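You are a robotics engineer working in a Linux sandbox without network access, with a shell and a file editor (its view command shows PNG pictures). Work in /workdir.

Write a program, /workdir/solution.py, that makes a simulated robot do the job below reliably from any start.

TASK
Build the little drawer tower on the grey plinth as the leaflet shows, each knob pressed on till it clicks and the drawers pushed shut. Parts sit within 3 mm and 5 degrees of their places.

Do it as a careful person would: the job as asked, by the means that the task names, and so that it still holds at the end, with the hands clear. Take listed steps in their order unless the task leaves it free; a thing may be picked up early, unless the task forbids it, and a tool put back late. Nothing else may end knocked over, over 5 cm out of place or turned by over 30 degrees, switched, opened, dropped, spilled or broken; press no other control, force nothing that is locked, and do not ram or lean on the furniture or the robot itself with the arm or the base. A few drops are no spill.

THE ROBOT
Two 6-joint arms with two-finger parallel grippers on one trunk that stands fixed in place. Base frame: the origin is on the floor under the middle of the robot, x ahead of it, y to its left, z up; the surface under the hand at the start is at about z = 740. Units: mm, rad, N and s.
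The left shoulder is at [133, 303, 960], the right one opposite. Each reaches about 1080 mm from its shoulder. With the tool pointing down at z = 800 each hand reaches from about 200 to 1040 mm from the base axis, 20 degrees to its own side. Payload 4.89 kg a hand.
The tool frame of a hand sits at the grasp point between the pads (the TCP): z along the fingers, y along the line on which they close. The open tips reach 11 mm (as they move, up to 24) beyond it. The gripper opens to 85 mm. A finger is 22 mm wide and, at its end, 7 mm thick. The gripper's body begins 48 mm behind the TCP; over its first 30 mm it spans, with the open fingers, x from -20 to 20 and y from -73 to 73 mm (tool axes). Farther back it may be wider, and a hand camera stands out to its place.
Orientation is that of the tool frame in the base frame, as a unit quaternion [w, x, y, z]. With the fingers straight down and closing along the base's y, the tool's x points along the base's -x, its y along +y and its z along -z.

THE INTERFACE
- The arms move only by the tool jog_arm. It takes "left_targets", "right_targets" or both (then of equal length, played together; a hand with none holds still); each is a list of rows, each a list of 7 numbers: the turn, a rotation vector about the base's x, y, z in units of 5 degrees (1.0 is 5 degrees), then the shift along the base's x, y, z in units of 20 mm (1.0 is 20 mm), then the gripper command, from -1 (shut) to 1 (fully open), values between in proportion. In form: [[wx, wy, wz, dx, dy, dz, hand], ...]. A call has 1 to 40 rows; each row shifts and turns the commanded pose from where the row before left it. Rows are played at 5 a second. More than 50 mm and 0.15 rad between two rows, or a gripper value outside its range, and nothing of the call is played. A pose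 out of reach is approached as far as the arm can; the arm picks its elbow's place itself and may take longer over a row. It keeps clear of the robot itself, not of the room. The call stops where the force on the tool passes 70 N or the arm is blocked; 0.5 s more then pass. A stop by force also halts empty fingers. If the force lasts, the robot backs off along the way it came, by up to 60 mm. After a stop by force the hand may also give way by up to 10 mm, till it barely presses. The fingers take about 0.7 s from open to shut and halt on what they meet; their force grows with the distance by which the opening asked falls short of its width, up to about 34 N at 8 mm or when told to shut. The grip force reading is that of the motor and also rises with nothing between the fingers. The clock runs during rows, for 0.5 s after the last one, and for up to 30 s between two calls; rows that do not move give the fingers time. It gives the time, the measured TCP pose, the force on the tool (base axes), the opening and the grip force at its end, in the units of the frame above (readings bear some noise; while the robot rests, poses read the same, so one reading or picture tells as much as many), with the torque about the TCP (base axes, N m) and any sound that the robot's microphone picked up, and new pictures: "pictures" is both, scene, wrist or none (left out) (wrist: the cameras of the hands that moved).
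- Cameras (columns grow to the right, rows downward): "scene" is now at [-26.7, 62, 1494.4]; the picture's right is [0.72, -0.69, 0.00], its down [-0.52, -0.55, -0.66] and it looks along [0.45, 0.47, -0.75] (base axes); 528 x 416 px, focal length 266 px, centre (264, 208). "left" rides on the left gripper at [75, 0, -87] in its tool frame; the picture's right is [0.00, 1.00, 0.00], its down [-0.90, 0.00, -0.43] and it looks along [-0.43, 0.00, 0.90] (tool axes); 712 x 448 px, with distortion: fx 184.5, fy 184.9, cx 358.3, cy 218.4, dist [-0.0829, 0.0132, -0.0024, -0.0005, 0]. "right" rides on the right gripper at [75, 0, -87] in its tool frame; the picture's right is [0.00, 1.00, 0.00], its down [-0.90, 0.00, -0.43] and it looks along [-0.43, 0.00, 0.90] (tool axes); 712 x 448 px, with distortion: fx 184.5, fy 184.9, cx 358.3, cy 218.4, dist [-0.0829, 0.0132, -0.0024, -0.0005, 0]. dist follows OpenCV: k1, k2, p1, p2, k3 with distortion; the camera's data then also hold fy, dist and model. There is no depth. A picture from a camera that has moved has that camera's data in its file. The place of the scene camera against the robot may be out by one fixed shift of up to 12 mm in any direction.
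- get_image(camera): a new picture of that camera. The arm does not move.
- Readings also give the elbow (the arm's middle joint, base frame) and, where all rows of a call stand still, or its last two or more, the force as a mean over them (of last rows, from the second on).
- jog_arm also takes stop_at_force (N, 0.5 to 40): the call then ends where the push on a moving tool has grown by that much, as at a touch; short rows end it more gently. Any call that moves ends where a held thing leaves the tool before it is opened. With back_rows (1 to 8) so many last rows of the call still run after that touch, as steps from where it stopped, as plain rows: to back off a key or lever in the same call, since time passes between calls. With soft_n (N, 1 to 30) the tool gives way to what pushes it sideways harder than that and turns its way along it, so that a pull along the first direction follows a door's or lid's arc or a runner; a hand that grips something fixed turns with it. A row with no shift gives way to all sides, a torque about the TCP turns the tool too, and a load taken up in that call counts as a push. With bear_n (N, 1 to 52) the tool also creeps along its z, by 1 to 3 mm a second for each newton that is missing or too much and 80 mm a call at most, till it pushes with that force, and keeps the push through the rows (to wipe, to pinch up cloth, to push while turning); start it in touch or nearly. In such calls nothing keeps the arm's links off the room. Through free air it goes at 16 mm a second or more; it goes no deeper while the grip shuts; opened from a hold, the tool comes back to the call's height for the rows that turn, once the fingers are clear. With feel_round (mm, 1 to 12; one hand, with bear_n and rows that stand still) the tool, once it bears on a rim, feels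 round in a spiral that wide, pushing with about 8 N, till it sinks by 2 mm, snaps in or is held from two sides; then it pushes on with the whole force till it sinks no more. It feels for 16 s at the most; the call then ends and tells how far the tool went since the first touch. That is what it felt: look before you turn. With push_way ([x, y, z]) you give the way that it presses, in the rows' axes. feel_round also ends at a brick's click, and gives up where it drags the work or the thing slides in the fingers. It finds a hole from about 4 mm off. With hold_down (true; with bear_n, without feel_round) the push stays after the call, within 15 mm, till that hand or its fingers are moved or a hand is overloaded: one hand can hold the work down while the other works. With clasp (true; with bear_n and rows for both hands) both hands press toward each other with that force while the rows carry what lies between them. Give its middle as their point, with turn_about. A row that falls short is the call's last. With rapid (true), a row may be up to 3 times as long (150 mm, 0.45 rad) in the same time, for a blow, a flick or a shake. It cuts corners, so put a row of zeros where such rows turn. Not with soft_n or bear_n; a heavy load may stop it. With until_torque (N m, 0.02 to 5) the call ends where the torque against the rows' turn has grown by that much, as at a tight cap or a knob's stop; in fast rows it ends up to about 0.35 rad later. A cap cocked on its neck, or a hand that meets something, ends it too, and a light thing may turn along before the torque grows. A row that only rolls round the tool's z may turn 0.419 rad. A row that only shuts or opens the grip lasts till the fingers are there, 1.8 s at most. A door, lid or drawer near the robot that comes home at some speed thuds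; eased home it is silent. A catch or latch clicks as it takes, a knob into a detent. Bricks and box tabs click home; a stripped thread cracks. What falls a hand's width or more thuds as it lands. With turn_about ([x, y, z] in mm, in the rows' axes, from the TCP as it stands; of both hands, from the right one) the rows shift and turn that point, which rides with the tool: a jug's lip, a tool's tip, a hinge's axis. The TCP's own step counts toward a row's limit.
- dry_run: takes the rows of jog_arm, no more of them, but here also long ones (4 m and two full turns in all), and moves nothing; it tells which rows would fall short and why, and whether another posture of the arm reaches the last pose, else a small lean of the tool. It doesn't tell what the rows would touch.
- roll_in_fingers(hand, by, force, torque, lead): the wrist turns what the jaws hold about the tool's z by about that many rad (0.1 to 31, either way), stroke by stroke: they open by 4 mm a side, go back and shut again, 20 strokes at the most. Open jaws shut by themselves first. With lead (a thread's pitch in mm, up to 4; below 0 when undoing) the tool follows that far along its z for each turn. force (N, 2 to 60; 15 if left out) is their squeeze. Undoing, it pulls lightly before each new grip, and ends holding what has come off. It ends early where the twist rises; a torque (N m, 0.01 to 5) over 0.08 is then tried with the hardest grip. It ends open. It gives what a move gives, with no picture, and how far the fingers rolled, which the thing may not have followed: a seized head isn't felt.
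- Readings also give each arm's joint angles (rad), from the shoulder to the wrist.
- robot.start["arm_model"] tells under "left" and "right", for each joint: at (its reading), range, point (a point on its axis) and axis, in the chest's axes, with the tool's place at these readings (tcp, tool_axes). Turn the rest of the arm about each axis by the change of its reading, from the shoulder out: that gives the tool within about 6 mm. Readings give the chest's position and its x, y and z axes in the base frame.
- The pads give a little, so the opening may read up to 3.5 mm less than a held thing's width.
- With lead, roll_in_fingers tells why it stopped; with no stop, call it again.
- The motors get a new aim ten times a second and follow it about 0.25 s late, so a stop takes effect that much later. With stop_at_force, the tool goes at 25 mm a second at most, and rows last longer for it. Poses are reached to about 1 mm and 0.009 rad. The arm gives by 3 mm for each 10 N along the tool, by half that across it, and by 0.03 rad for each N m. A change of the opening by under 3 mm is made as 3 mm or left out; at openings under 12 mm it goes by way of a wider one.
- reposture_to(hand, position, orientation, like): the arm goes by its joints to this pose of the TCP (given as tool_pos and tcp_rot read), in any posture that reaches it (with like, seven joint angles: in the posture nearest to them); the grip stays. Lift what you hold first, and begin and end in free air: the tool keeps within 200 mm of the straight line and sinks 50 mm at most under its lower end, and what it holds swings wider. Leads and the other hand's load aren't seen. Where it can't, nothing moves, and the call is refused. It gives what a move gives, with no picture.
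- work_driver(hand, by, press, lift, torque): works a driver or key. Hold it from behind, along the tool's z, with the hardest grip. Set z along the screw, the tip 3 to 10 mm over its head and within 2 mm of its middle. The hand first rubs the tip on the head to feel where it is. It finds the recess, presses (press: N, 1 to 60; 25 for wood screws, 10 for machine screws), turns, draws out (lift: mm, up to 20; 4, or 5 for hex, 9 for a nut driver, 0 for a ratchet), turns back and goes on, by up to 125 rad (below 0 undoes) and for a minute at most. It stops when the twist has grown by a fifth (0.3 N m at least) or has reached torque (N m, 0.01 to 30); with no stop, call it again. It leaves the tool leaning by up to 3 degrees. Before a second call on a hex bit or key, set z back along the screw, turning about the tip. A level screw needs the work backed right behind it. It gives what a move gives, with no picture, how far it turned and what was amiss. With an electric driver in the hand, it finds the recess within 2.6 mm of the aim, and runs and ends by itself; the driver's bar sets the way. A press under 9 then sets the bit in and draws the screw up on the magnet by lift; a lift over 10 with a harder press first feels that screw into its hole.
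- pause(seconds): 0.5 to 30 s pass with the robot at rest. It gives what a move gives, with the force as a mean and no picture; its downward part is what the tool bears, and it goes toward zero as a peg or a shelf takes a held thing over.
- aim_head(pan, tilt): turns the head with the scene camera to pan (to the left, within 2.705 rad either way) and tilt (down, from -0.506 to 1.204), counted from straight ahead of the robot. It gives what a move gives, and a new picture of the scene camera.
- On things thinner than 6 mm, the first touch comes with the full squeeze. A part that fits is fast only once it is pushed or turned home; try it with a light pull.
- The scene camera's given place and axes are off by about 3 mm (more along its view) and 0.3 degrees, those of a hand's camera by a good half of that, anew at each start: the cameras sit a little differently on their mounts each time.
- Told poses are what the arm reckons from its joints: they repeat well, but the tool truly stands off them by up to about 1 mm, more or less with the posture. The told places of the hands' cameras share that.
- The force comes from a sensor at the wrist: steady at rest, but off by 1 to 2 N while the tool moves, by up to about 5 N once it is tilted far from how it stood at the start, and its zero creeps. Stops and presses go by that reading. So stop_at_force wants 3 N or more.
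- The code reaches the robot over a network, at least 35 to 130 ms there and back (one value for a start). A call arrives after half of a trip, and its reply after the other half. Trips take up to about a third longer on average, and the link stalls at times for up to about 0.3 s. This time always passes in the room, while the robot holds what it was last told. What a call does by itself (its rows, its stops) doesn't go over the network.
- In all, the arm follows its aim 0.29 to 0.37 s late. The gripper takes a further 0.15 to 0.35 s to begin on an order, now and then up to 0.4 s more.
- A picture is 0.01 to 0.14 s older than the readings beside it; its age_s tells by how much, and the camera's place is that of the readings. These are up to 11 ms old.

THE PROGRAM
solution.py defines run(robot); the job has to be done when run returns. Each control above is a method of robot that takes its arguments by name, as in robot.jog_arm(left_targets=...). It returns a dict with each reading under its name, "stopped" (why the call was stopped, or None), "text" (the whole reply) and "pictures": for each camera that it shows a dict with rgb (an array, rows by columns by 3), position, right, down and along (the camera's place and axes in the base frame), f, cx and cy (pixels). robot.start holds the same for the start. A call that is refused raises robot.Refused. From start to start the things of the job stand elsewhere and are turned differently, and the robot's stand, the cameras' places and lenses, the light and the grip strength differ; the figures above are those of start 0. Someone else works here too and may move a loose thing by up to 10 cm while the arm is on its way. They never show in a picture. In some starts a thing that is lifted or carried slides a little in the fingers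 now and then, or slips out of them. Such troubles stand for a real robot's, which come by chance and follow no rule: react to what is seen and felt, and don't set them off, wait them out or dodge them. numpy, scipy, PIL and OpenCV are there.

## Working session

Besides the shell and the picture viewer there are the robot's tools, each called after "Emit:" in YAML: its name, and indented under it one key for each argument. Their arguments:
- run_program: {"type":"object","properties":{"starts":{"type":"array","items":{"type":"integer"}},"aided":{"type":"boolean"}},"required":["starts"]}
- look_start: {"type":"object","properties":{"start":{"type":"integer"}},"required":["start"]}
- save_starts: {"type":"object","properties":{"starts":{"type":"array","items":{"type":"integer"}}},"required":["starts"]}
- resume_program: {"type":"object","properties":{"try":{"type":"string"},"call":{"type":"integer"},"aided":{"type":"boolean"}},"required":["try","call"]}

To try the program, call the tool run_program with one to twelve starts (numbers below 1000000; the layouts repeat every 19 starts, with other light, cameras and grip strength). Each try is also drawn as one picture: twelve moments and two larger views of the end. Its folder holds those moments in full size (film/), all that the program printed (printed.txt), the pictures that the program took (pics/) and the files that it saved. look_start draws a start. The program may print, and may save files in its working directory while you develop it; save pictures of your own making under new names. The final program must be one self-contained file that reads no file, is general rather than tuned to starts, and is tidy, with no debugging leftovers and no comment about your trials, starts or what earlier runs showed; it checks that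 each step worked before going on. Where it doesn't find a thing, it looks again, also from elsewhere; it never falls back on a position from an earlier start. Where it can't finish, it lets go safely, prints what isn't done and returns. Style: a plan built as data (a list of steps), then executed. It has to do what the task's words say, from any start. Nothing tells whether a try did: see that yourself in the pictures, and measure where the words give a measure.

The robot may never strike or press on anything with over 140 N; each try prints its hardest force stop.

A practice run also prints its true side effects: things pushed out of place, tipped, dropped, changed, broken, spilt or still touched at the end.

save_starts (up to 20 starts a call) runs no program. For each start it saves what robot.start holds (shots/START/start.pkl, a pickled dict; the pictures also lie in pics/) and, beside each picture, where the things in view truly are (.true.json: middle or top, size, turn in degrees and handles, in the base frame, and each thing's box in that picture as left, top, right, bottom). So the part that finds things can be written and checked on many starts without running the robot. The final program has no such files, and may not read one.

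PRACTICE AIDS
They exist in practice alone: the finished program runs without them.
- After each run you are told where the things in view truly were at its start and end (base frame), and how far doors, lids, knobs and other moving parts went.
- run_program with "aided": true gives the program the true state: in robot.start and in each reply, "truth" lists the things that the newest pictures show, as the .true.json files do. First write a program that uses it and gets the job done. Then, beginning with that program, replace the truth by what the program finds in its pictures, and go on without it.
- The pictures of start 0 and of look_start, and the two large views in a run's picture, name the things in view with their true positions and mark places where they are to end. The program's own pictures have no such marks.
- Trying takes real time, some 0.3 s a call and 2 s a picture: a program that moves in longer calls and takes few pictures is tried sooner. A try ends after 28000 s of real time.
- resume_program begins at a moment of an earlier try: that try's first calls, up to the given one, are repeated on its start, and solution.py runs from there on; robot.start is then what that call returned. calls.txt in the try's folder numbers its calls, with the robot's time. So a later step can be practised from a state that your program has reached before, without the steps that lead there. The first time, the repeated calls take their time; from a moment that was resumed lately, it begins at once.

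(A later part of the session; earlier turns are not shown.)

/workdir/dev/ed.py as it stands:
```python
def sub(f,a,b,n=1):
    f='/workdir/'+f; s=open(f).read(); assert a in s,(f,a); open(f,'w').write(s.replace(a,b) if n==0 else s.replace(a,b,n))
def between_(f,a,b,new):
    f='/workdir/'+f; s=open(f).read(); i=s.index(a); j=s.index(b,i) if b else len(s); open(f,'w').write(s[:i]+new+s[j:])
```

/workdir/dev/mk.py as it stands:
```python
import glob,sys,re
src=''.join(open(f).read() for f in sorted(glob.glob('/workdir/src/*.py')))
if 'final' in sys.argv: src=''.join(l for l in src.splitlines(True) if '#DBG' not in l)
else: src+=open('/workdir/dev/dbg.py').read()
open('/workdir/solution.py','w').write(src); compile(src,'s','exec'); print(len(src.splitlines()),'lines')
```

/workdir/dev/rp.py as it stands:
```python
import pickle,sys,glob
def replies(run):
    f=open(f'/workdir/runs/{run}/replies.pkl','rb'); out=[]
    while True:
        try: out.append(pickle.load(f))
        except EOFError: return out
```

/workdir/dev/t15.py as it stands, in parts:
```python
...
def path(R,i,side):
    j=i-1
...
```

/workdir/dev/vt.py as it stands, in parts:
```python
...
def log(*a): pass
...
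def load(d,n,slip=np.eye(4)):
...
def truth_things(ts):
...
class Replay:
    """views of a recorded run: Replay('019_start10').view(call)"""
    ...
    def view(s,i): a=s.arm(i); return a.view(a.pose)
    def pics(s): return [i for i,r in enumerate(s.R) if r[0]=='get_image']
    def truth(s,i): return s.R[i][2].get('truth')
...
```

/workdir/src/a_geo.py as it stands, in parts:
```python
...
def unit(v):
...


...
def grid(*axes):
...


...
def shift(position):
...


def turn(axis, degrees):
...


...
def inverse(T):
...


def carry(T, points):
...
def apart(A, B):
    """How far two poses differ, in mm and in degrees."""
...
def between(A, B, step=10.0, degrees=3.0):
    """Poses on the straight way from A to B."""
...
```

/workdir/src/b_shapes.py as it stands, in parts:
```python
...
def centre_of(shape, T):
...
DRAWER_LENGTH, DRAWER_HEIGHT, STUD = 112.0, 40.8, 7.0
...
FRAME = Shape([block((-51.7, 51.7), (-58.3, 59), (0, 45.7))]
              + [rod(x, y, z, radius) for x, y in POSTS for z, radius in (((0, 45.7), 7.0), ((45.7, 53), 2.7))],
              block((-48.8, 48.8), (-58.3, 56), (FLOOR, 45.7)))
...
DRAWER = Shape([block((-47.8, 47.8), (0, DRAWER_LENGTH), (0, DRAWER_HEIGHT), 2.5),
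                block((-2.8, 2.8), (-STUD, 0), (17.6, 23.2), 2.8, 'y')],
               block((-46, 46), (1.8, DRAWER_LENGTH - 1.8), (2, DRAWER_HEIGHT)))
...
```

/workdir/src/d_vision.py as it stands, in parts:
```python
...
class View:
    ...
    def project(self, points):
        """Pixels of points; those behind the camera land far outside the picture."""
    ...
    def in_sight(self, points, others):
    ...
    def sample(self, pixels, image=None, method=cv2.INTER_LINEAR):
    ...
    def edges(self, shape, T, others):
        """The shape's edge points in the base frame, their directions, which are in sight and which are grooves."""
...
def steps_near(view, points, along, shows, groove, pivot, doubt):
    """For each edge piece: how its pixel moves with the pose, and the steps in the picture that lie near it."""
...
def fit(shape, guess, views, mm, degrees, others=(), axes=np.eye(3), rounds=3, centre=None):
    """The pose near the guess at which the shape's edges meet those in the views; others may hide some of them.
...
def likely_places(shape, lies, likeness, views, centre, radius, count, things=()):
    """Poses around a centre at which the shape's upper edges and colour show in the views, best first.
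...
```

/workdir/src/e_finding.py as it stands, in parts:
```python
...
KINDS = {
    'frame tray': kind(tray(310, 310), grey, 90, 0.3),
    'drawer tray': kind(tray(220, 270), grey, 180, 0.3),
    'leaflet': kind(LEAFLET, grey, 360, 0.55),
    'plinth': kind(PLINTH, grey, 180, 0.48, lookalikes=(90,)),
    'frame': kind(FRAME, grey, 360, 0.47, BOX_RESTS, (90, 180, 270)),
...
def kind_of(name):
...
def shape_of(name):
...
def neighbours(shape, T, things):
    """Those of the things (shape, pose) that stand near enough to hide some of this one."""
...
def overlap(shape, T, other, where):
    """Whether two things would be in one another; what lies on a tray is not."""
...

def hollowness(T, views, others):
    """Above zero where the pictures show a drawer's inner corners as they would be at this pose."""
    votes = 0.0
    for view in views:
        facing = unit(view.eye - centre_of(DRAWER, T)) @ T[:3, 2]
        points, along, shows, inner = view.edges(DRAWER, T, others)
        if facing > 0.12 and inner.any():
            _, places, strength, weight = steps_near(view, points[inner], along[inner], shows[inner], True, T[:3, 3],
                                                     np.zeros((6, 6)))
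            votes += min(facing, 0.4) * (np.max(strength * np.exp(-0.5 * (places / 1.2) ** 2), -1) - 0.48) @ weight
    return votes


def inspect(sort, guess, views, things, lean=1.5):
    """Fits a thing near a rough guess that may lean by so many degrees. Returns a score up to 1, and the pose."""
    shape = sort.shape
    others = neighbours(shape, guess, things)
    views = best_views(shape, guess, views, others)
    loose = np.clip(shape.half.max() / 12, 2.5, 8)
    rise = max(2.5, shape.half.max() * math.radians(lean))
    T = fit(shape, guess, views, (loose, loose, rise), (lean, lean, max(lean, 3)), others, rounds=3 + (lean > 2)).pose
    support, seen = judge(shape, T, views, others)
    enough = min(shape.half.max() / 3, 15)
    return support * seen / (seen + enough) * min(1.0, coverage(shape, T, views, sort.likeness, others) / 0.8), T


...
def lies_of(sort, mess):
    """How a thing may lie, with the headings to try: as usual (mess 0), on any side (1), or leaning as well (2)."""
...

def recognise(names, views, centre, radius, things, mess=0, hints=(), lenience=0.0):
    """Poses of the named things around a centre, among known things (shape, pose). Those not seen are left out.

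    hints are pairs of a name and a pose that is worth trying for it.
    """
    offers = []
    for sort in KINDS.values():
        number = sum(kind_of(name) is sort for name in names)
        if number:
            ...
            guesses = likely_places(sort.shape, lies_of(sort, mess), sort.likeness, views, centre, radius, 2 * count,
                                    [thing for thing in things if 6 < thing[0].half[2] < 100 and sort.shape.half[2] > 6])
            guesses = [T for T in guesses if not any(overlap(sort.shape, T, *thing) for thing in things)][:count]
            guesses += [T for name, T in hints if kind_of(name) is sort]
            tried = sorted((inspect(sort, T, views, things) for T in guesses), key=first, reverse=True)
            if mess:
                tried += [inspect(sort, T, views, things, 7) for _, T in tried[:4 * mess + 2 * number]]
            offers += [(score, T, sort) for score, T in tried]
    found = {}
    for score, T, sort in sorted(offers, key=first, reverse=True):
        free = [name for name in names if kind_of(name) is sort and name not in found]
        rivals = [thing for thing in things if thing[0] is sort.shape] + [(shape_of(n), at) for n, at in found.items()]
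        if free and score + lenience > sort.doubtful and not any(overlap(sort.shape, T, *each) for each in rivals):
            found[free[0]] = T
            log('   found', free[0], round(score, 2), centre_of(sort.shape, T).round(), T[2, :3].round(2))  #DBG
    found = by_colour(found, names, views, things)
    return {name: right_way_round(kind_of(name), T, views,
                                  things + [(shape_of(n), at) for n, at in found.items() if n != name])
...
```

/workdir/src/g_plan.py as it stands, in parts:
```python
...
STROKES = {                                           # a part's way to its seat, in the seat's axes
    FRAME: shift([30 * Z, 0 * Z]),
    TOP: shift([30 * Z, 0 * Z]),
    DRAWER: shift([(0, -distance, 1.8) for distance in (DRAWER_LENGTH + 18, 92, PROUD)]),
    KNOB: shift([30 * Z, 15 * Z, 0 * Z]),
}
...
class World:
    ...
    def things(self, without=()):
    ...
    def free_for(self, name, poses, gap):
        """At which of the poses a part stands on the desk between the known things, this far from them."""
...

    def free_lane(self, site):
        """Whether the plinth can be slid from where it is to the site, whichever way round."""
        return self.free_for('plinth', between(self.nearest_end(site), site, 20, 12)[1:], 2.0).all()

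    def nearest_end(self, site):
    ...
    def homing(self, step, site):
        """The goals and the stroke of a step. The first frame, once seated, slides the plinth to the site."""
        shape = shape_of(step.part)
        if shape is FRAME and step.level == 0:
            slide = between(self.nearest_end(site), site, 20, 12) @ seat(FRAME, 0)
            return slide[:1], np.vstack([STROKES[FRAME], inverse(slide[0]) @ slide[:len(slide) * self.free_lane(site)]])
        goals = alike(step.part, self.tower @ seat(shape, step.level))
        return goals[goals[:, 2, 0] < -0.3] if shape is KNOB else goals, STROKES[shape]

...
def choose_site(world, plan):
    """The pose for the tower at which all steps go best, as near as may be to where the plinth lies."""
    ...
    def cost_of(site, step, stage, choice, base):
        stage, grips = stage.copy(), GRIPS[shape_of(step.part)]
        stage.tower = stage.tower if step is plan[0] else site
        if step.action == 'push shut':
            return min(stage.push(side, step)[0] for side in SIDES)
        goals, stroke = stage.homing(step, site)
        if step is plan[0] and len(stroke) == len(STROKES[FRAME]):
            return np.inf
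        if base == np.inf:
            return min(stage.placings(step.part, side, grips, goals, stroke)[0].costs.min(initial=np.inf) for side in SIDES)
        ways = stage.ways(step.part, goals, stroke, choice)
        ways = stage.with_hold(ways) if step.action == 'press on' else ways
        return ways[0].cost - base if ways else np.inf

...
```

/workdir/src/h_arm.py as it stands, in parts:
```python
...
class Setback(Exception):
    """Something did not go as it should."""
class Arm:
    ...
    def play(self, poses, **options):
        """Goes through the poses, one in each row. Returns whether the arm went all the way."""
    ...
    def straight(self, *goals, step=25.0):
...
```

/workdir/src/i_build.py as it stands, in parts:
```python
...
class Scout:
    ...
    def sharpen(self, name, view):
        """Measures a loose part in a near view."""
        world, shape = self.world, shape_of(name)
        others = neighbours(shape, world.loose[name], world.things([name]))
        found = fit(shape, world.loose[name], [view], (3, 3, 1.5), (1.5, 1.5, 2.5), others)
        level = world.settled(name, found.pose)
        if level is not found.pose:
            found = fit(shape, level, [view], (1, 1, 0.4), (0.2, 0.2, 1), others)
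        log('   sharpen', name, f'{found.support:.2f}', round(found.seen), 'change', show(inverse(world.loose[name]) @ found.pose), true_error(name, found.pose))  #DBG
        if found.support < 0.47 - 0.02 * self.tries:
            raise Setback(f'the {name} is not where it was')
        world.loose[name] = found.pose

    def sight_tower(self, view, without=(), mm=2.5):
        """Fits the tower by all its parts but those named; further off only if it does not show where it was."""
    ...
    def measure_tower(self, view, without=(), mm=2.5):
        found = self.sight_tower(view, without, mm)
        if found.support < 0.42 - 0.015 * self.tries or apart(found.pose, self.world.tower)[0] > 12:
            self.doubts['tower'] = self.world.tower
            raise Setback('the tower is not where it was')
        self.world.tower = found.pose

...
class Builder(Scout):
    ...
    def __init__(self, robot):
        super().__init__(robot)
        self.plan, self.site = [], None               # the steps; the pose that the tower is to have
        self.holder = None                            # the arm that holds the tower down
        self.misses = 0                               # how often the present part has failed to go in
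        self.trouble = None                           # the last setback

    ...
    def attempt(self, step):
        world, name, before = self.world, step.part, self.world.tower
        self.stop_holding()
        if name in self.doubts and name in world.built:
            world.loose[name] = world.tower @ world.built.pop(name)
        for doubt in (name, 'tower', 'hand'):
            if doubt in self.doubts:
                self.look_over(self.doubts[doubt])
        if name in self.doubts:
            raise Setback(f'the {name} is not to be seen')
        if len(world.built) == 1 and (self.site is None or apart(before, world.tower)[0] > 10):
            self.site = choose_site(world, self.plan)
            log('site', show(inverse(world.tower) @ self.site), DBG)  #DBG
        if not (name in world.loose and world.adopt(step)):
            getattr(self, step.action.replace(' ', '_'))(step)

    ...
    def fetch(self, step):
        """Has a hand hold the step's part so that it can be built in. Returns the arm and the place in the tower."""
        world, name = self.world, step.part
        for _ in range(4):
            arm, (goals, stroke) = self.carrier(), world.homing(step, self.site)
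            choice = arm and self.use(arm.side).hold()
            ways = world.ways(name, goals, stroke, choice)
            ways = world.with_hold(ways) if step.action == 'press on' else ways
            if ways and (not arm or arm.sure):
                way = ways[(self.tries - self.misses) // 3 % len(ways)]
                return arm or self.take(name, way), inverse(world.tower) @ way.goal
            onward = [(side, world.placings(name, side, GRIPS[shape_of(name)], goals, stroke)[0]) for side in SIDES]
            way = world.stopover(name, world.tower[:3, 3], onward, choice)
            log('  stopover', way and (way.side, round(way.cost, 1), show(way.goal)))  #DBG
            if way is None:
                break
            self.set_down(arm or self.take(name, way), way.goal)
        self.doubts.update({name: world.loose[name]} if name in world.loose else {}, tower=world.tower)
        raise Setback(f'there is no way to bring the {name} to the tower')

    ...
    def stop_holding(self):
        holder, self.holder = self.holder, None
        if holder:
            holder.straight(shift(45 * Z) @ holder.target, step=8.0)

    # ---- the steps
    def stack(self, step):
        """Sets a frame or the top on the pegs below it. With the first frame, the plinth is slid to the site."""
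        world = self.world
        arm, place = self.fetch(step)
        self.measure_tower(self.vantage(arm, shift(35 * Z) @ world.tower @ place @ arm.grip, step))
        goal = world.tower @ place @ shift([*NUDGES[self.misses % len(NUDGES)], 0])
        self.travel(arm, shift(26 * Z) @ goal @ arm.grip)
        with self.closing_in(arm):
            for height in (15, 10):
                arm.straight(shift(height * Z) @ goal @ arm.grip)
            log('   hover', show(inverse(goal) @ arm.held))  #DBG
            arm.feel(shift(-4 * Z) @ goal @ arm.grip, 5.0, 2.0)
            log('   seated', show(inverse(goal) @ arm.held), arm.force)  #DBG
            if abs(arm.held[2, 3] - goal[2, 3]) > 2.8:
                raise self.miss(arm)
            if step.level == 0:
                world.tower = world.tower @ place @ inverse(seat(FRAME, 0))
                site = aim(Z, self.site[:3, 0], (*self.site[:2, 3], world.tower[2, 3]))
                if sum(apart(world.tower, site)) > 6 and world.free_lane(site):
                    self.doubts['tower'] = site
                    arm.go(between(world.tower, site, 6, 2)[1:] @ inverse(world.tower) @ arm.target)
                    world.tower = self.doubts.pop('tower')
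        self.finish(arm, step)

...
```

```bash
cd /workdir && cat > dev/t32.py <<'E'
"""cues for which side of a standing drawer is open, one view at a time"""
exec(open('/workdir/dev/vt.py').read())
FLIP=shift(DRAWER.middle)@turn(Y,180)@shift(-DRAWER.middle)
rows=[]
for run in sorted(glob.glob('/workdir/runs/02[23]_*')):
    r=Replay(os.path.basename(run))
    for i in r.pics()[:70]:
        ts=[t for t in r.truth(i) or [] if 'little' in t['name'] and abs(t['centre'][2]-801)<3 and t.get('tilt',0)==0]
        if not ts: continue
        v=r.view(i)
        if v.opening<80: continue
        T=truth_things(ts); allt=truth_things([t for t in r.truth(i) if t['centre'][2]<810 and 'little' not in t['name']]); allt.update(T)
        for n,P in T.items():
            c=centre_of(DRAWER,P); d=np.linalg.norm(c-v.eye); facing=unit(v.eye-c)@P[:3,2]
            if d>520 or abs(facing)<0.12: continue
            oth=neighbours(DRAWER,P,[(shape_of(m),Q) for m,Q in allt.items() if m!=n])
            P=fit(DRAWER,P,[v],1.0,0.5,oth,rounds=2).pose
            Q=P if facing>0 else P@FLIP
            pts=carry(Q,grid(np.linspace(-43,43,12),np.linspace(5,107,14),[DRAWER_HEIGHT])); ok=v.in_sight(pts,oth)
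            if ok.mean()<0.25: continue
            g=np.log(v.sample(v.project(pts)[None],v.hsv)[0][:,2]+8).reshape(12,14); ok=ok.reshape(12,14)
            A=np.column_stack([np.ones(168),grid(range(12),range(14))])[ok.ravel()]; y=g[ok]; res=y-A@np.linalg.lstsq(A,y,rcond=None)[0]
            side=np.log(v.sample(v.project(carry(Q,grid(np.linspace(-40,40,8),[0],np.linspace(5,35,4))))[None],v.hsv)[0][:,2]+8).mean()
            rows.append((facing>0,abs(facing),d,ok.mean(),hollowness(Q,[v],oth),y.std(),res.std(),np.abs(res).mean(),y.mean()-side,int(run[-2:]),i))
rows=np.array(rows,float); pickle.dump(rows,open('/workdir/data/hollow.pkl','wb'))
for lo,hi in((.12,.25),(.25,.4),(.4,.6),(.6,1)):
    for o in(1,0):
        m=(rows[:,0]==o)&(rows[:,1]>lo)&(rows[:,1]<=hi)
        print(lo,'open' if o else 'shut',m.sum(),*(np.percentile(rows[m,k],[3,15,50,85,97]).round(3 if k in(5,6) else 2).tolist() for k in (4,5,6,8)))
E
OMP_NUM_THREADS=1 python dev/t32.py
```

```text
0.12 open 53 [-0.0, 0.01, 0.03, 0.07, 0.13] [0.102, 0.111, 0.163, 0.234, 0.272] [0.08, 0.1, 0.149, 0.202, 0.242] [-0.92, -0.87, -0.71, -0.61, -0.24]
0.12 shut 41 [-0.12, -0.06, -0.02, -0.0, 0.02] [0.052, 0.065, 0.105, 0.16, 0.177] [0.024, 0.032, 0.042, 0.063, 0.078] [-0.5, -0.3, -0.18, 0.05, 0.07]
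0.25 open 54 [0.01, 0.11, 0.19, 0.29, 0.39] [0.145, 0.165, 0.204, 0.263, 0.308] [0.103, 0.139, 0.168, 0.215, 0.252] [-1.09, -0.98, -0.83, -0.71, -0.14]
0.25 shut 60 [-0.48, -0.29, -0.15, -0.06, 0.02] [0.054, 0.064, 0.116, 0.172, 0.247] [0.027, 0.034, 0.047, 0.078, 0.119] [-0.57, -0.5, -0.36, -0.19, 0.01]
0.4 open 38 [-0.03, 0.06, 0.2, 0.59, 0.84] [0.159, 0.188, 0.237, 0.324, 0.396] [0.144, 0.174, 0.212, 0.258, 0.351] [-1.17, -1.03, -0.93, -0.68, 0.33]
0.4 shut 54 [-0.88, -0.7, -0.44, -0.28, -0.18] [0.076, 0.097, 0.132, 0.182, 0.248] [0.035, 0.04, 0.057, 0.102, 0.132] [-0.64, -0.56, -0.37, -0.16, 0.01]
0.6 open 49 [0.0, 0.06, 0.11, 0.37, 0.7] [0.143, 0.169, 0.246, 0.324, 0.414] [0.122, 0.146, 0.22, 0.27, 0.35] [-1.11, -1.04, -0.95, -0.79, -0.53]
0.6 shut 20 [-1.16, -0.92, -0.3, -0.08, 0.13] [0.079, 0.109, 0.136, 0.198, 0.238] [0.034, 0.051, 0.072, 0.105, 0.183] [-0.74, -0.59, -0.42, -0.1, -0.0]
```

```bash
cd /workdir && python - <<'E'
import pickle,numpy as np
R=pickle.load(open('data/hollow.pkl','rb')); sg=2*R[:,0]-1
def ev(name,v):
    v=v*sg; rng=np.random.default_rng(0); bad=0;n=0
    for run in np.unique(R[:,9]):
        idx=np.flatnonzero(R[:,9]==run)
        if len(idx)>=2:
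            k=rng.choice(idx,(400,2)); bad+=(v[k].sum(1)<=0).sum(); n+=400
    print(name,'single',(v<=0).mean().round(3),'pairs',round(bad/n,4),'worst',np.sort(v)[:4].round(2),'median',np.median(v).round(2))
ev('edge',R[:,4])
for t in (0.09,0.1,0.11,0.12):
    u=R[:,3]*np.clip(np.log(R[:,6]/t),-.7,.7); ev(f'res {t}',u); ev(f'  both',u*.3+R[:,4])
for t in (0.07,0.08,0.09):
    u=R[:,3]*np.clip(np.log(R[:,7]/t),-.7,.7); ev(f'abs {t}',u); ev(f'  both',u*.3+R[:,4])
u=R[:,3]*np.clip(np.log(R[:,6]/(0.085+0.06*R[:,1])),-.7,.7); ev('sloped',u); ev(f'  both',u*.3+R[:,4])
u=R[:,3]*np.clip(np.log(R[:,7]/(0.06+0.05*R[:,1])),-.7,.7); ev('abs sloped',u); ev(f'  both',u*.3+R[:,4])
E
```

```text
edge single 0.049 pairs 0.0202 worst [-0.15 -0.15 -0.13 -0.11] median 0.13
res 0.09 single 0.089 pairs 0.0198 worst [-0.38 -0.36 -0.35 -0.35] median 0.51
  both single 0.019 pairs 0.0014 worst [-0.26 -0.04 -0.02 -0.02] median 0.29
res 0.1 single 0.084 pairs 0.0158 worst [-0.37 -0.29 -0.28 -0.26] median 0.51
  both single 0.027 pairs 0.0022 worst [-0.24 -0.04 -0.04 -0.04] median 0.29
res 0.11 single 0.079 pairs 0.0172 worst [-0.31 -0.31 -0.28 -0.24] median 0.46
  both single 0.03 pairs 0.0022 worst [-0.22 -0.07 -0.07 -0.05] median 0.27
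res 0.12 single 0.076 pairs 0.0225 worst [-0.39 -0.37 -0.27 -0.25] median 0.43
  both single 0.033 pairs 0.0047 worst [-0.21 -0.1  -0.1  -0.07] median 0.27
abs 0.07 single 0.084 pairs 0.0198 worst [-0.35 -0.3  -0.28 -0.27] median 0.5
  both single 0.016 pairs 0.0008 worst [-0.22 -0.04 -0.03 -0.03] median 0.29
abs 0.08 single 0.065 pairs 0.0123 worst [-0.28 -0.26 -0.25 -0.21] median 0.49
  both single 0.027 pairs 0.0009 worst [-0.2  -0.07 -0.06 -0.05] median 0.28
abs 0.09 single 0.068 pairs 0.0162 worst [-0.38 -0.37 -0.24 -0.21] median 0.45
  both single 0.035 pairs 0.0034 worst [-0.18 -0.1  -0.09 -0.07] median 0.27
sloped single 0.06 pairs 0.0112 worst [-0.24 -0.19 -0.18 -0.17] median 0.49
  both single 0.024 pairs 0.0016 worst [-0.2  -0.05 -0.03 -0.03] median 0.27
abs sloped single 0.051 pairs 0.0094 worst [-0.23 -0.19 -0.17 -0.16] median 0.51
  both single 0.022 pairs 0.0005 worst [-0.17 -0.05 -0.03 -0.01] median 0.28
```

```bash
cd /workdir/dev && python - <<'E'
from ed import *
between_('src/e_finding.py','def hollowness(','def inspect(','''def hollowness(T, views, others):
    """Above zero where the pictures show a drawer open as at this pose: by its inner corners and by uneven shade."""
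    votes, mouth = 0.0, grid(range(-43, 44, 8), range(5, 108, 8), [DRAWER_HEIGHT])
    for view in views:
        facing = unit(view.eye - centre_of(DRAWER, T)) @ T[:3, 2]
        points, along, shows, inner = view.edges(DRAWER, T, others)
        spots = mouth[view.in_sight(carry(T, mouth), others)]
        if facing > 0.12 and inner.any():
            _, places, strength, weight = steps_near(view, points[inner], along[inner], shows[inner], True, T[:3, 3],
                                                     np.zeros((6, 6)))
            votes += min(facing, 0.4) * (np.max(strength * np.exp(-0.5 * (places / 1.2) ** 2), -1) - 0.48) @ weight
        if facing > 0.12 and len(spots) > len(mouth) / 4:
            shade = np.log(view.sample(view.project(carry(T, spots)), view.hsv)[:, 2] + 8)
            uneven = np.abs(shade - spots @ np.linalg.lstsq(spots, shade, rcond=None)[0]).mean()
            votes += 0.3 * len(spots) / len(mouth) * math.log(np.clip(uneven / 0.075, 0.5, 2))
    return votes


''')
between_('src/e_finding.py','def recognise(','    found = {}\n','''def candidates(sort, count, views, centre, radius, things, mess):
    """Rough poses at which a kind of thing may lie, clear of the known things."""
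    solid = [(shape, T) for shape, T in things if 6 < shape.half[2] < 100 and sort.shape.half[2] > 6]
    guesses = likely_places(sort.shape, lies_of(sort, mess), sort.likeness, views, centre, radius, 2 * count, solid)
    return [T for T in guesses if not any(overlap(sort.shape, T, *thing) for thing in things)][:count]


def recognise(names, views, centre, radius, things, mess=0, hints=(), lenience=0.0):
    """Poses of the named things around a centre, among known things (shape, pose). Those not seen are left out.

    hints are pairs of a name and a pose that is worth trying for it. The usual way to lie is preferred.
    """
    offers = []
    for sort in KINDS.values():
        number = sum(kind_of(name) is sort for name in names)
        if number:
            guesses = [T for name, T in hints if kind_of(name) is sort]
            for level in {0, mess}:
                guesses += candidates(sort, 6 + 6 * number + 6 * level, views, centre, radius, things, level)
            tried = sorted((inspect(sort, T, views, things) for T in guesses), key=first, reverse=True)
            if mess:
                tried += [inspect(sort, T, views, things, 7) for _, T in tried[:4 * mess + 2 * number]]
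            offers += [(score - 0.04 * (T[2] @ sort.rests[0][2] < 0.9 + T[2, 3] * sort.rests[0][2, 3]), T, sort)
                       for score, T in tried]
''')
sub('src/e_finding.py','''            offers += [(score - 0.04 * (T[2] @ sort.rests[0][2] < 0.9 + T[2, 3] * sort.rests[0][2, 3]), T, sort)
                       for score, T in tried]
''','''            usual = sort.rests[0][2, :3]
            offers += [(score, T, sort, score + 0.05 * (T[2, :3] @ usual > 0.9)) for score, T in tried]
''')
sub('src/e_finding.py',"    for score, T, sort in sorted(offers, key=first, reverse=True):","    for score, T, sort, _ in sorted(offers, key=lambda offer: -offer[3]):")
# the lane
sub('src/g_plan.py','''    def free_lane(self, site):
        """Whether the plinth can be slid from where it is to the site, whichever way round."""
        return self.free_for('plinth', between(self.nearest_end(site), site, 20, 12)[1:], 2.0).all()
''','''    def free_lane(self, site, gap):
        """Whether the plinth can be slid from where it is to the site, whichever way round."""
        return self.free_for('plinth', between(self.nearest_end(site), site, 12, 7)[2:], gap).all()
''')
sub('src/g_plan.py',"inverse(slide[0]) @ slide[:len(slide) * self.free_lane(site)]])","inverse(slide[0]) @ slide])")
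sub('src/g_plan.py','''        goals, stroke = stage.homing(step, site)
        if step is plan[0] and len(stroke) == len(STROKES[FRAME]):
            return np.inf
''','''        if step is plan[0] and not stage.free_lane(site, 3.5):
            return np.inf
        goals, stroke = stage.homing(step, site)
''')
sub('src/i_build.py',"        if len(world.built) == 1 and (self.site is None or apart(before, world.tower)[0] > 10):",
"        if len(world.built) == 1 and (apart(self.found, world.tower)[0] > 10 or not world.free_lane(self.site, 0.0)):")
sub('src/i_build.py',"            self.site = choose_site(world, self.plan)\n","            self.found, self.site = world.tower, choose_site(world, self.plan)\n")
sub('src/i_build.py',"world, name, before = self.world, step.part, self.world.tower","world, name = self.world, step.part")
sub('src/i_build.py',"        self.plan, self.site = [], None               # the steps; the pose that the tower is to have\n",
"        self.plan = []\n        self.found = self.site = np.eye(4)            # where the plinth lay, and the pose chosen for the tower\n")
sub('src/i_build.py',"if sum(apart(world.tower, site)) > 6 and world.free_lane(site):","if sum(apart(world.tower, site)) > 6:")
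sub('src/i_build.py','''            holder.straight(shift(45 * Z) @ holder.target, step=8.0)
''','''            above = shift(45 * Z) @ holder.target
            holder.play(between(holder.target, above, 8.0)[1:])       # some of this only takes the push off
            holder.straight(above)
''')
sub('src/i_build.py',"        if found.support < 0.47 - 0.02 * self.tries:\n            raise Setback(f'the {name} is not where it was')","        if found.support < (0.38 if shape is DRAWER else 0.46) - 0.015 * self.tries:\n            raise Setback(f'the {name} is not where it was')")
sub('src/i_build.py','''        found = self.sight_tower(view, without, mm)
        if found.support < 0.42''','''        found = self.sight_tower(view, without, mm)
        if found.seen < 5:
            return
        if found.support < 0.42''')
E
cd ..; grep -n "def free_for" -A8 src/g_plan.py; grep -h -B3 "is not shut" runs/02[23]*/log.txt | grep -E "check|vantage" | cut -c1-120;  grep -h -A3 "STEP push" runs/023*/log.txt | grep -E "check" | cut -c1-120 | awk '{print $4,$5,$7}' | tr '\n' ';'
```

```text
196:    def free_for(self, name, poses, gap):
197-        """At which of the poses a part stands on the desk between the known things, this far from them."""
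198-        points = carry(poses, skin(shape_of(name)))
199-        within = Delaunay(self.footprint(TRAYS + ['leaflet'])[:, :2]).find_simplex(points[..., :2]) >= 0
200-        points[..., 2] = np.maximum(points[..., 2], points[..., 2].min(-1, keepdims=True) + gap + 1)
201-        return within.all(-1) & (Obstacles(self.solids([name])).gaps(points).min(-1) > gap)
202-
203-    def free_lane(self, site, gap):
204-        """Whether the plinth can be slid from where it is to the site, whichever way round."""
   vantage -0.31 [55. 55. 90.  0.] # 284
   check pink drawer 0.67 49 (0.2 4.4 -0.2|0.2 -0.2 0.1) [0.18 0.14 0.05]
   vantage -0.29 [-55.   0.  90.   0.] # 289
   check pink drawer 0.67 50 (-0.7 7.3 -0.2|0.2 0.1 0.0) [0.15 0.25 0.05]
   vantage -0.27 [ 0.  0. 90. 20.] # 294
   check pink drawer 0.65 50 (0.4 5.6 -0.2|0.3 -0.2 -0.0) [0.19 0.23 0.05]
   vantage -0.27 [110.  55.  90.   0.] # 299
   check pink drawer 0.68 46 (-0.4 4.0 -0.2|0.2 0.1 -0.0) [0.26 0.13 0.05]
   vantage -0.24 [55. 55. 90.  0.] # 304
   check pink drawer 0.65 47 (-0.0 6.6 -0.2|0.2 -0.1 0.0) [0.19 0.15 0.05]
   vantage -0.28 [-110.   55.   90.    0.] # 309
   check pink drawer 0.71 48 (0.4 6.5 -0.2|0.2 0.0 0.2) [0.12 0.19 0.05]
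   vantage -0.26 [-110.   55.   90.    0.] # 314
   check pink drawer 0.72 45 (0.2 4.1 -0.3|0.3 0.0 0.0) [0.12 0.2  0.05]
   vantage -0.31 [55. 55. 90.  0.] # 319
   check pink drawer 0.66 47 (-0.1 3.6 -0.3|0.3 -0.1 -0.1) [0.2  0.15 0.05]
   vantage -0.3 [55. 55. 90.  0.] # 324
   check pink drawer 0.64 45 (-0.2 3.4 -0.2|0.2 -0.1 0.1) [0.2  0.15 0.05]
   vantage -0.25 [55. 55. 90. 20.] # 329
   check pink drawer 0.65 43 (-0.8 4.1 -0.4|0.4 0.1 -0.2) [0.26 0.16 0.05]
   vantage -0.22 [110. 110.  90.   0.] # 334
   check pink drawer 0.64 34 (-1.1 2.9 -0.0|0.1 0.2 -0.3) [0.25 0.1  0.05]
   vantage -0.18 [55.  0. 45.  0.] # 339
   check pink drawer 0.75 38 (-0.2 3.5 0.4|-0.5 0.1 0.1) [0.39 0.36 0.05]
   vantage -0.64 [-110.   55.    0.   20.] # 477
   check teal drawer 0.88 21 (-0.4 -3.6 0.6|-0.7 -0.0 0.0) [0.15 0.38 0.05]
   vantage -0.64 [-110.   55.    0.   20.] # 482
   check teal drawer 0.82 21 (-0.4 -2.4 0.7|-0.7 -0.1 0.0) [0.15 0.39 0.05]
   vantage -0.58 [-110.   55.    0.   20.] # 487
   check teal drawer 0.79 21 (-0.3 -2.7 0.7|-0.8 -0.1 -0.1) [0.16 0.39 0.05]
   vantage -0.64 [-110.   55.    0.   20.] # 494
   check pink drawer 0.77 21 (0.0 -3.7 0.4|-0.4 -0.0 0.1) [0.16 0.4  0.05]
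   vantage -0.66 [-110.   55.    0.   20.] # 382
   check teal drawer 0.90 21 (-0.3 -4.0 0.6|-0.6 0.1 -0.0) [0.39 0.1  0.05]
   vantage -0.66 [110.  55.   0. -20.] # 366
   check teal drawer 0.93 21 (1.0 -3.2 0.4|-0.5 0.0 0.3) [0.4  0.14 0.05]
   vantage -0.65 [-110.   55.    0.   20.] # 294
   check teal drawer 0.85 21 (0.1 -3.4 0.1|-0.1 -0.1 -0.1) [0.26 0.33 0.05]
   vantage -0.65 [-110.   55.    0.   20.] # 299
   check teal drawer 0.86 21 (0.2 -3.0 0.2|-0.2 -0.0 -0.1) [0.26 0.33 0.05]
   vantage -0.56 [-110.   55.   45.    0.] # 265
   check teal drawer 0.76 24 (-0.4 -3.0 0.2|-0.2 0.1 0.3) [0.19 0.45 0.05]
0.85 21 -3.4;0.77 24 -1.8;0.78 24 -2.3;0.76 24 -3.0;0.73 23 -1.9;0.76 20 -0.8;0.75 18 -1.5;0.74 18 -1.7;0.61 23 -0.4;0.82 22 -0.8;0.82 23 -1.0;0.85 20 -0.5;0.75 22 -1.7;0.73 23 0.0;0.88 19 -0.9;0.76 23 -1.9;0.80 23 -0.6;0.89 19 -0.4;
```

```bash
cd /workdir && export OMP_NUM_THREADS=1; (python dev/t25.py "range(0,19,2)" /tmp/r0.pkl > /tmp/a.txt 2>&1 &  python dev/t25.py "range(1,19,2)" /tmp/r1.pkl > /tmp/b.txt 2>&1; wait); cat /tmp/a.txt /tmp/b.txt | sort -n | cut -c1-220
```

```text
0 57+2s cost 4.5 move 40/12 front -70 frL0.0 frL0.1 frL0.0 toL0.1 teL1.1 p0.7 piL1.1 p0.9 puL1.1 p0.7 knR5.6 knR4.5 knR4.3
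1 20+2s cost 2.2 move 40/24 front -107 frL0.0 frL0.1 frL0.1 toL0.1 teR1.3 p0.6 piR1.0 p0.7 puR1.0 p0.4 knR4.1 knR4.1 knR5.5
2 8+7s cost 1.3 move 0/12 front 123 frL0.0 frL0.1 frL0.1 toL1.4 te STOP 1.5 right teR1.1 p0.4 piR1.3 p0.4 puL1.1 p0.4 knL4.1 knL4.4 knL4.1
3 7+6s cost 2.3 move 0/24 front -137 frL0.2 frL0.6 frL0.5 toL2.1 te STOP 1.6 left teL1.0 p0.4 piR1.0 p0.5 puR1.0 p0.4 knR4.1 knR4.0 knR4.2
4 18+1s cost 2.7 move 40/24 front 127 frL0.1 frL0.1 frL0.1 toL0.1 teL1.1 p0.4 piL1.3 p0.4 puL1.1 p0.4 knL4.5 knL4.5 knL4.8
5 65+2s cost 6.4 move 126/48 front -98 frL0.1 frL0.0 frL0.0 toL0.1 teL1.4 p0.9 piL1.1 p0.9 puL1.1 p0.5 knR4.5 knR4.3 knR4.4
6 7+2s cost 1.8 move 40/24 front 162 frL0.0 frL0.1 frL0.2 toL2.1 teR1.3 p0.3 piR1.6 p0.4 puL1.2 p0.4 knL4.2 knR4.2 knR4.2
7 10+5s cost 2.5 move 40/24 front -117 frL0.1 frL0.3 frL0.3 toL1.0 te STOP 1.6 left teR1.2 p0.4 piR1.7 p0.6 puR1.1 p0.4 knR4.3 knR4.0 knR4.1
8 15+7s cost 4.2 move 0/72 front 128 frL0.2 frL0.1 frL0.2 toL1.8 te STOP 1.9 left teL0.9 p0.3 piR1.7 p0.3 puR1.2 p0.4 knL4.1 knL4.5 knL4.1
9 55+1s cost 4.8 move 40/24 front 72 frL0.1 frL0.0 frL0.0 toL0.0 teL1.7 p0.4 piL1.2 p0.7 puL1.2 p0.5 knL5.0 knL5.0 knL5.1
10 8+2s cost 1.1 move 0/0 front 144 frL0.1 frL0.1 frL0.3 toL0.8 teR1.6 p0.3 piR1.3 p0.3 puR1.4 p0.4 knL4.1 knL4.1 knL4.1
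11 12+2s cost 3.6 move 0/72 front 122 frL0.1 frL0.1 frL0.3 toL1.8 teL2.9 p0.3 piR1.3 p0.3 puR1.4 p0.4 knL4.1 knL4.1 knL4.1
12 8+2s cost 1.1 move 0/12 front -130 frL0.2 frL0.3 frL0.4 toL1.7 teR1.1 p0.5 piR1.0 p0.5 puR1.1 p0.4 knR4.1 knR4.0 knR4.1
13 8+2s cost 1.6 move 0/24 front 128 frL0.1 frL0.2 frL0.1 toL1.8 piR1.6 p0.3 puR1.3 p0.4 teL0.9 p0.3 knL4.1 knL4.2 knL4.3
14 10+6s cost 1.7 move 0/12 front -110 frL0.1 frL0.4 frL0.5 toL1.7 te STOP 1.7 left teR1.3 p0.4 piR1.1 p0.6 puR1.1 p0.4 knR4.3 knR4.1 knR4.1
15 12+2s cost 1.6 move 0/0 front 151 frL0.1 frL0.1 frL0.2 toL1.8 teR1.2 p0.4 piR1.8 p0.5 puR1.2 p0.3 knL4.1 knL4.3 knR5.7
16 66+2s cost 5.4 move 179/0 front -105 frL0.0 frL0.0 frL0.0 toL0.1 teL1.8 p0.4 piL1.1 p0.7 puL1.1 p0.4 knR4.5 knR4.3 knR4.5
17 13+2s cost 1.9 move 40/24 front -88 frL0.1 frL0.1 frL0.2 toL1.7 teR1.1 p0.6 piR1.1 p0.5 puR1.2 p0.5 knR4.2 knR4.3 knR4.1
18 8+6s cost 0.9 move 0/0 front 134 frL0.1 frL0.1 frL0.2 toL1.8 te STOP 2.1 right teL1.1 p0.3 piR1.2 p0.3 puR1.3 p0.4 knL4.1 knL4.2 knL4.1
```

```bash
cd /workdir && python dev/mk.py
```

```text
2099 lines
```

Emit:
run_program:
  starts: [54,65,39,40,41,44,49,53]
  aided: true

```text
start 54: the program ran to its end; ended at 635 s after 278 calls; force stops 0; side effects: none; picture: runs/026_start54/film.png
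truly, at the start (base frame, mm): grey plinth middle [442.0, 582.0, 748.0], turned 165.0 degrees; tower frame middle [384.0, 782.0, 770.0], turned -93.0 degrees; little pink drawer middle [452.0, 393.0, 803.0], turned -102.0 degrees; tower frame middle [391.0, 933.0, 770.0], turned -93.0 degrees; little teal drawer middle [630.0, 279.0, 799.0], turned -105.0 degrees; tower frame middle [535.0, 774.0, 770.0], turned -93.0 degrees; little purple drawer middle [369.0, 411.0, 803.0], turned -102.0 degrees; tower top middle [543.0, 926.0, 757.0], turned -93.0 degrees; drawer knob middle [361.0, 305.0, 752.0], turned 78.0 degrees; drawer knob middle [455.0, 269.0, 752.0], turned 98.0 degrees; drawer knob middle [405.0, 265.0, 752.0], turned 177.0 degrees; frame tray middle [463.0, 854.0, 745.0], turned -93.0 degrees; drawer tray middle [443.0, 354.0, 745.0], turned -102.0 degrees
truly, at the end (base frame, mm): grey plinth middle [607.0, 511.0, 748.0], turned 165.0 degrees; tower frame middle [608.0, 512.0, 822.0], turned -15.0 degrees; little pink drawer middle [607.0, 507.0, 773.0], turned -15.0 degrees; tower frame middle [608.0, 512.0, 868.0], turned -15.0 degrees; little teal drawer middle [607.0, 508.0, 819.0], turned -15.0 degrees; tower frame middle [607.0, 511.0, 776.0], turned -15.0 degrees; little purple drawer middle [606.0, 509.0, 865.0], turned -15.0 degrees; tower top middle [608.0, 511.0, 901.0], turned 165.0 degrees

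start 65: the program ran to its end; ended at 705 s after 313 calls; force stops 0; side effects: none; picture: runs/026_start65/film.png
truly, at the start (base frame, mm): grey plinth middle [814.0, -10.0, 748.0], turned 110.0 degrees; tower frame middle [888.0, 205.0, 770.0], turned -132.0 degrees; little pink drawer middle [654.0, -110.0, 803.0], turned -135.0 degrees; tower frame middle [990.0, 318.0, 770.0], turned -132.0 degrees; little teal drawer middle [714.0, -170.0, 803.0], turned -135.0 degrees; tower frame middle [1001.0, 104.0, 770.0], turned -132.0 degrees; little purple drawer middle [594.0, -50.0, 803.0], turned -135.0 degrees; tower top middle [1103.0, 217.0, 757.0], turned -132.0 degrees; drawer knob middle [530.0, -134.0, 752.0], turned 45.0 degrees; drawer knob middle [521.0, -214.0, 748.0], turned 24.0 degrees; drawer knob middle [573.0, -193.0, 752.0], turned 154.0 degrees; drawer tray middle [626.0, -138.0, 745.0], turned -135.0 degrees; frame tray middle [995.0, 211.0, 745.0], turned -132.0 degrees
truly, at the end (base frame, mm): grey plinth middle [829.0, 23.0, 748.0], turned 63.0 degrees; tower frame middle [829.0, 23.0, 776.0], turned -117.0 degrees; little pink drawer middle [827.0, 25.0, 773.0], turned -117.0 degrees; tower frame middle [829.0, 23.0, 868.0], turned -117.0 degrees; little teal drawer middle [827.0, 24.0, 819.0], turned -117.0 degrees; tower frame middle [830.0, 23.0, 822.0], turned -117.0 degrees; little purple drawer middle [826.0, 25.0, 865.0], turned -117.0 degrees; tower top middle [829.0, 23.0, 901.0], turned -117.0 degrees

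start 39: the program ran to its end; ended at 692 s after 308 calls; force stops 0; side effects: none; picture: runs/026_start39/film.png
truly, at the start (base frame, mm): grey plinth middle [533.0, 166.0, 748.0], turned 139.0 degrees; tower frame middle [434.0, 372.0, 770.0], turned -91.0 degrees; little pink drawer middle [440.0, -15.0, 803.0], turned -90.0 degrees; tower frame middle [436.0, 524.0, 770.0], turned -91.0 degrees; little teal drawer middle [525.0, -15.0, 803.0], turned -90.0 degrees; tower frame middle [586.0, 370.0, 770.0], turned -91.0 degrees; little purple drawer middle [355.0, -15.0, 803.0], turned -90.0 degrees; tower top middle [588.0, 522.0, 757.0], turned -91.0 degrees; drawer knob middle [370.0, -120.0, 752.0], turned 90.0 degrees; drawer knob middle [533.0, -102.0, 752.0], turned -23.0 degrees; drawer knob middle [495.0, -174.0, 750.0], turned -33.0 degrees; drawer tray middle [440.0, -55.0, 745.0], turned -90.0 degrees; leaflet middle [886.0, 99.0, 873.0], turned -101.0 degrees; frame tray middle [511.0, 447.0, 745.0], turned -91.0 degrees
truly, at the end (base frame, mm): grey plinth middle [533.0, 162.0, 748.0], turned 138.0 degrees; tower frame middle [532.0, 162.0, 822.0], turned 138.0 degrees; little pink drawer middle [535.0, 165.0, 773.0], turned 139.0 degrees; tower frame middle [532.0, 161.0, 868.0], turned 138.0 degrees; little teal drawer middle [534.0, 165.0, 819.0], turned 138.0 degrees; tower frame middle [533.0, 162.0, 776.0], turned 138.0 degrees; little purple drawer middle [534.0, 165.0, 865.0], turned 138.0 degrees; tower top middle [532.0, 161.0, 901.0], turned 138.0 degrees; drawer knob middle [577.0, 213.0, 773.0], turned -41.0 degrees; drawer knob middle [576.0, 212.0, 865.0], turned 138.0 degrees; drawer knob middle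 [576.0, 212.0, 819.0], turned 138.0 degrees

start 40: the program ran to its end; ended at 660 s after 297 calls; force stops 0; side effects: none; picture: runs/026_start40/film.png
truly, at the start (base frame, mm): grey plinth middle [779.0, 71.0, 748.0], turned -135.0 degrees; tower frame middle [862.0, 306.0, 770.0], turned -140.0 degrees; little pink drawer middle [604.0, 24.0, 803.0], turned -133.0 degrees; tower frame middle [978.0, 405.0, 770.0], turned -140.0 degrees; little teal drawer middle [716.0, -172.0, 799.0], turned -103.0 degrees; tower frame middle [961.0, 191.0, 770.0], turned -140.0 degrees; little purple drawer middle [543.0, 82.0, 803.0], turned -133.0 degrees; tower top middle [1076.0, 289.0, 757.0], turned -140.0 degrees; drawer knob middle [481.0, -4.0, 752.0], turned 47.0 degrees; drawer knob middle [580.0, -141.0, 752.0], turned 73.0 degrees; drawer knob middle [607.0, -71.0, 752.0], turned 124.0 degrees; drawer tray middle [577.0, -5.0, 745.0], turned -133.0 degrees; frame tray middle [969.0, 298.0, 745.0], turned -140.0 degrees
truly, at the end (base frame, mm): grey plinth middle [822.0, 68.0, 748.0], turned -135.0 degrees; tower frame middle [822.0, 68.0, 776.0], turned -135.0 degrees; little pink drawer middle [820.0, 71.0, 773.0], turned -135.0 degrees; tower frame middle [823.0, 68.0, 822.0], turned -135.0 degrees; little teal drawer middle [820.0, 71.0, 819.0], turned -135.0 degrees; tower frame middle [823.0, 68.0, 868.0], turned -135.0 degrees; little purple drawer middle [820.0, 70.0, 865.0], turned -135.0 degrees; tower top middle [823.0, 68.0, 901.0], turned -135.0 degrees; drawer knob middle [775.0, 116.0, 819.0], turned 45.0 degrees; drawer knob middle [776.0, 116.0, 773.0], turned 45.0 degrees; drawer knob middle [776.0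, 115.0, 865.0], turned -135.0 degrees

start 41: the program ran to its end; ended at 888 s after 371 calls; force stops 0; side effects: none; picture: runs/026_start41/film.png
truly, at the start (base frame, mm): grey plinth middle [857.0, 15.0, 748.0], turned -23.0 degrees; tower frame middle [886.0, 300.0, 770.0], turned -135.0 degrees; little pink drawer middle [653.0, -35.0, 803.0], turned -132.0 degrees; tower frame middle [994.0, 408.0, 770.0], turned -135.0 degrees; little teal drawer middle [696.0, -106.0, 803.0], turned 51.0 degrees; tower frame middle [994.0, 193.0, 770.0], turned -135.0 degrees; little purple drawer middle [590.0, 22.0, 803.0], turned -132.0 degrees; tower top middle [1101.0, 300.0, 757.0], turned -135.0 degrees; drawer knob middle [530.0, -65.0, 752.0], turned 48.0 degrees; drawer knob middle [554.0, -101.0, 752.0], turned -68.0 degrees; drawer knob middle [622.0, -183.0, 752.0], turned 29.0 degrees; drawer tray middle [626.0, -64.0, 745.0], turned -132.0 degrees
truly, at the end (base frame, mm): grey plinth middle [863.0, 17.0, 748.0], turned -47.0 degrees; tower frame middle [864.0, 17.0, 776.0], turned -47.0 degrees; little pink drawer middle [861.0, 14.0, 773.0], turned -47.0 degrees; tower frame middle [864.0, 17.0, 868.0], turned -47.0 degrees; little teal drawer middle [861.0, 14.0, 819.0], turned -47.0 degrees; tower frame middle [864.0, 17.0, 822.0], turned -47.0 degrees; little purple drawer middle [862.0, 14.0, 865.0], turned -47.0 degrees; tower top middle [864.0, 17.0, 901.0], turned 133.0 degrees; drawer knob middle [816.0, -29.0, 865.0], turned 133.0 degrees

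start 44: the program ran to its end; ended at 768 s after 325 calls; force stops 0; side effects: none; picture: runs/026_start44/film.png
truly, at the start (base frame, mm): grey plinth middle [789.0, 158.0, 748.0], turned -84.0 degrees; tower frame middle [911.0, 333.0, 770.0], turned -135.0 degrees; little pink drawer middle [654.0, 32.0, 803.0], turned -135.0 degrees; tower frame middle [1019.0, 440.0, 770.0], turned -135.0 degrees; little teal drawer middle [714.0, -28.0, 803.0], turned -135.0 degrees; tower frame middle [1018.0, 225.0, 770.0], turned -135.0 degrees; little purple drawer middle [594.0, 92.0, 803.0], turned -135.0 degrees; tower top middle [1126.0, 333.0, 757.0], turned -135.0 degrees; drawer knob middle [530.0, 7.0, 752.0], turned 45.0 degrees; drawer knob middle [518.0, -78.0, 748.0], turned 49.0 degrees; drawer knob middle [566.0, -51.0, 752.0], turned -119.0 degrees; drawer tray middle [626.0, 4.0, 745.0], turned -135.0 degrees; leaflet middle [968.0, -172.0, 873.0], turned -120.0 degrees
truly, at the end (base frame, mm): grey plinth middle [804.0, 194.0, 748.0], turned -106.0 degrees; tower frame middle [804.0, 194.0, 776.0], turned -106.0 degrees; little pink drawer middle [801.0, 196.0, 773.0], turned -106.0 degrees; tower frame middle [804.0, 194.0, 868.0], turned -106.0 degrees; little teal drawer middle [801.0, 195.0, 819.0], turned -106.0 degrees; tower frame middle [805.0, 194.0, 822.0], turned -106.0 degrees; little purple drawer middle [801.0, 196.0, 865.0], turned -106.0 degrees; tower top middle [804.0, 194.0, 901.0], turned -106.0 degrees; drawer knob middle [741.0, 213.0, 819.0], turned 74.0 degrees; drawer knob middle [741.0, 214.0, 773.0], turned 74.0 degrees; drawer knob middle [741.0, 213.0, 865.0], turned -106.0 degrees

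start 49: the program ran to its end; ended at 710 s after 300 calls; force stops 0; side effects: none; picture: runs/026_start49/film.png
truly, at the start (base frame, mm): grey plinth middle [839.0, -9.0, 748.0], turned 140.0 degrees; tower frame middle [886.0, 230.0, 770.0], turned -135.0 degrees; little pink drawer middle [662.0, -103.0, 803.0], turned -146.0 degrees; tower frame middle [994.0, 337.0, 770.0], turned -135.0 degrees; little teal drawer middle [692.0, -192.0, 803.0], turned 40.0 degrees; tower frame middle [994.0, 122.0, 770.0], turned -135.0 degrees; little purple drawer middle [615.0, -33.0, 803.0], turned -146.0 degrees; tower top middle [1101.0, 230.0, 757.0], turned -135.0 degrees; drawer knob middle [536.0, -104.0, 752.0], turned 34.0 degrees; drawer knob middle [603.0, -168.0, 752.0], turned 72.0 degrees; drawer knob middle [614.0, -220.0, 752.0], turned 34.0 degrees; drawer tray middle [629.0, -125.0, 745.0], turned -146.0 degrees
truly, at the end (base frame, mm): grey plinth middle [843.0, -11.0, 748.0], turned -149.0 degrees; tower frame middle [843.0, -11.0, 776.0], turned -149.0 degrees; little pink drawer middle [841.0, -8.0, 773.0], turned -149.0 degrees; tower frame middle [843.0, -12.0, 868.0], turned -149.0 degrees; little teal drawer middle [841.0, -8.0, 819.0], turned -149.0 degrees; tower frame middle [843.0, -11.0, 822.0], turned -149.0 degrees; little purple drawer middle [841.0, -9.0, 865.0], turned -149.0 degrees; tower top middle [843.0, -11.0, 901.0], turned -149.0 degrees; drawer knob middle [808.0, 46.0, 773.0], turned -149.0 degrees; drawer knob middle [808.0, 45.0, 865.0], turned -149.0 degrees; drawer knob middle [808.0, 45.0, 819.0], turned -149.0 degrees

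start 53: the program ran to its end; ended at 675 s after 299 calls; force stops 0; side effects: none; picture: runs/026_start53/film.png
truly, at the start (base frame, mm): grey plinth middle [809.0, -4.0, 748.0], turned -119.0 degrees; tower frame middle [882.0, 221.0, 770.0], turned -138.0 degrees; little pink drawer middle [619.0, -74.0, 803.0], turned -135.0 degrees; tower frame middle [995.0, 323.0, 770.0], turned -138.0 degrees; little teal drawer middle [679.0, -134.0, 803.0], turned -135.0 degrees; tower frame middle [984.0, 108.0, 770.0], turned -138.0 degrees; little purple drawer middle [559.0, -14.0, 803.0], turned -135.0 degrees; tower top middle [1097.0, 210.0, 757.0], turned -138.0 degrees; drawer knob middle [495.0, -99.0, 752.0], turned 45.0 degrees; drawer knob middle [518.0, -223.0, 748.0], turned -133.0 degrees; drawer knob middle [573.0, -254.0, 750.0], turned 50.0 degrees; drawer tray middle [590.0, -103.0, 745.0], turned -135.0 degrees
truly, at the end (base frame, mm): grey plinth middle [820.0, 33.0, 748.0], turned -118.0 degrees; tower frame middle [820.0, 32.0, 776.0], turned -118.0 degrees; little pink drawer middle [817.0, 34.0, 773.0], turned -118.0 degrees; tower frame middle [821.0, 32.0, 868.0], turned -118.0 degrees; little teal drawer middle [818.0, 35.0, 819.0], turned -118.0 degrees; tower frame middle [821.0, 32.0, 822.0], turned -118.0 degrees; little purple drawer middle [818.0, 35.0, 865.0], turned -118.0 degrees; tower top middle [820.0, 33.0, 901.0], turned -118.0 degrees; drawer knob middle [762.0, 64.0, 865.0], turned 62.0 degrees; drawer knob middle [762.0, 64.0, 773.0], turned 62.0 degrees; drawer knob middle [762.0, 64.0, 819.0], turned 62.0 degrees
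```

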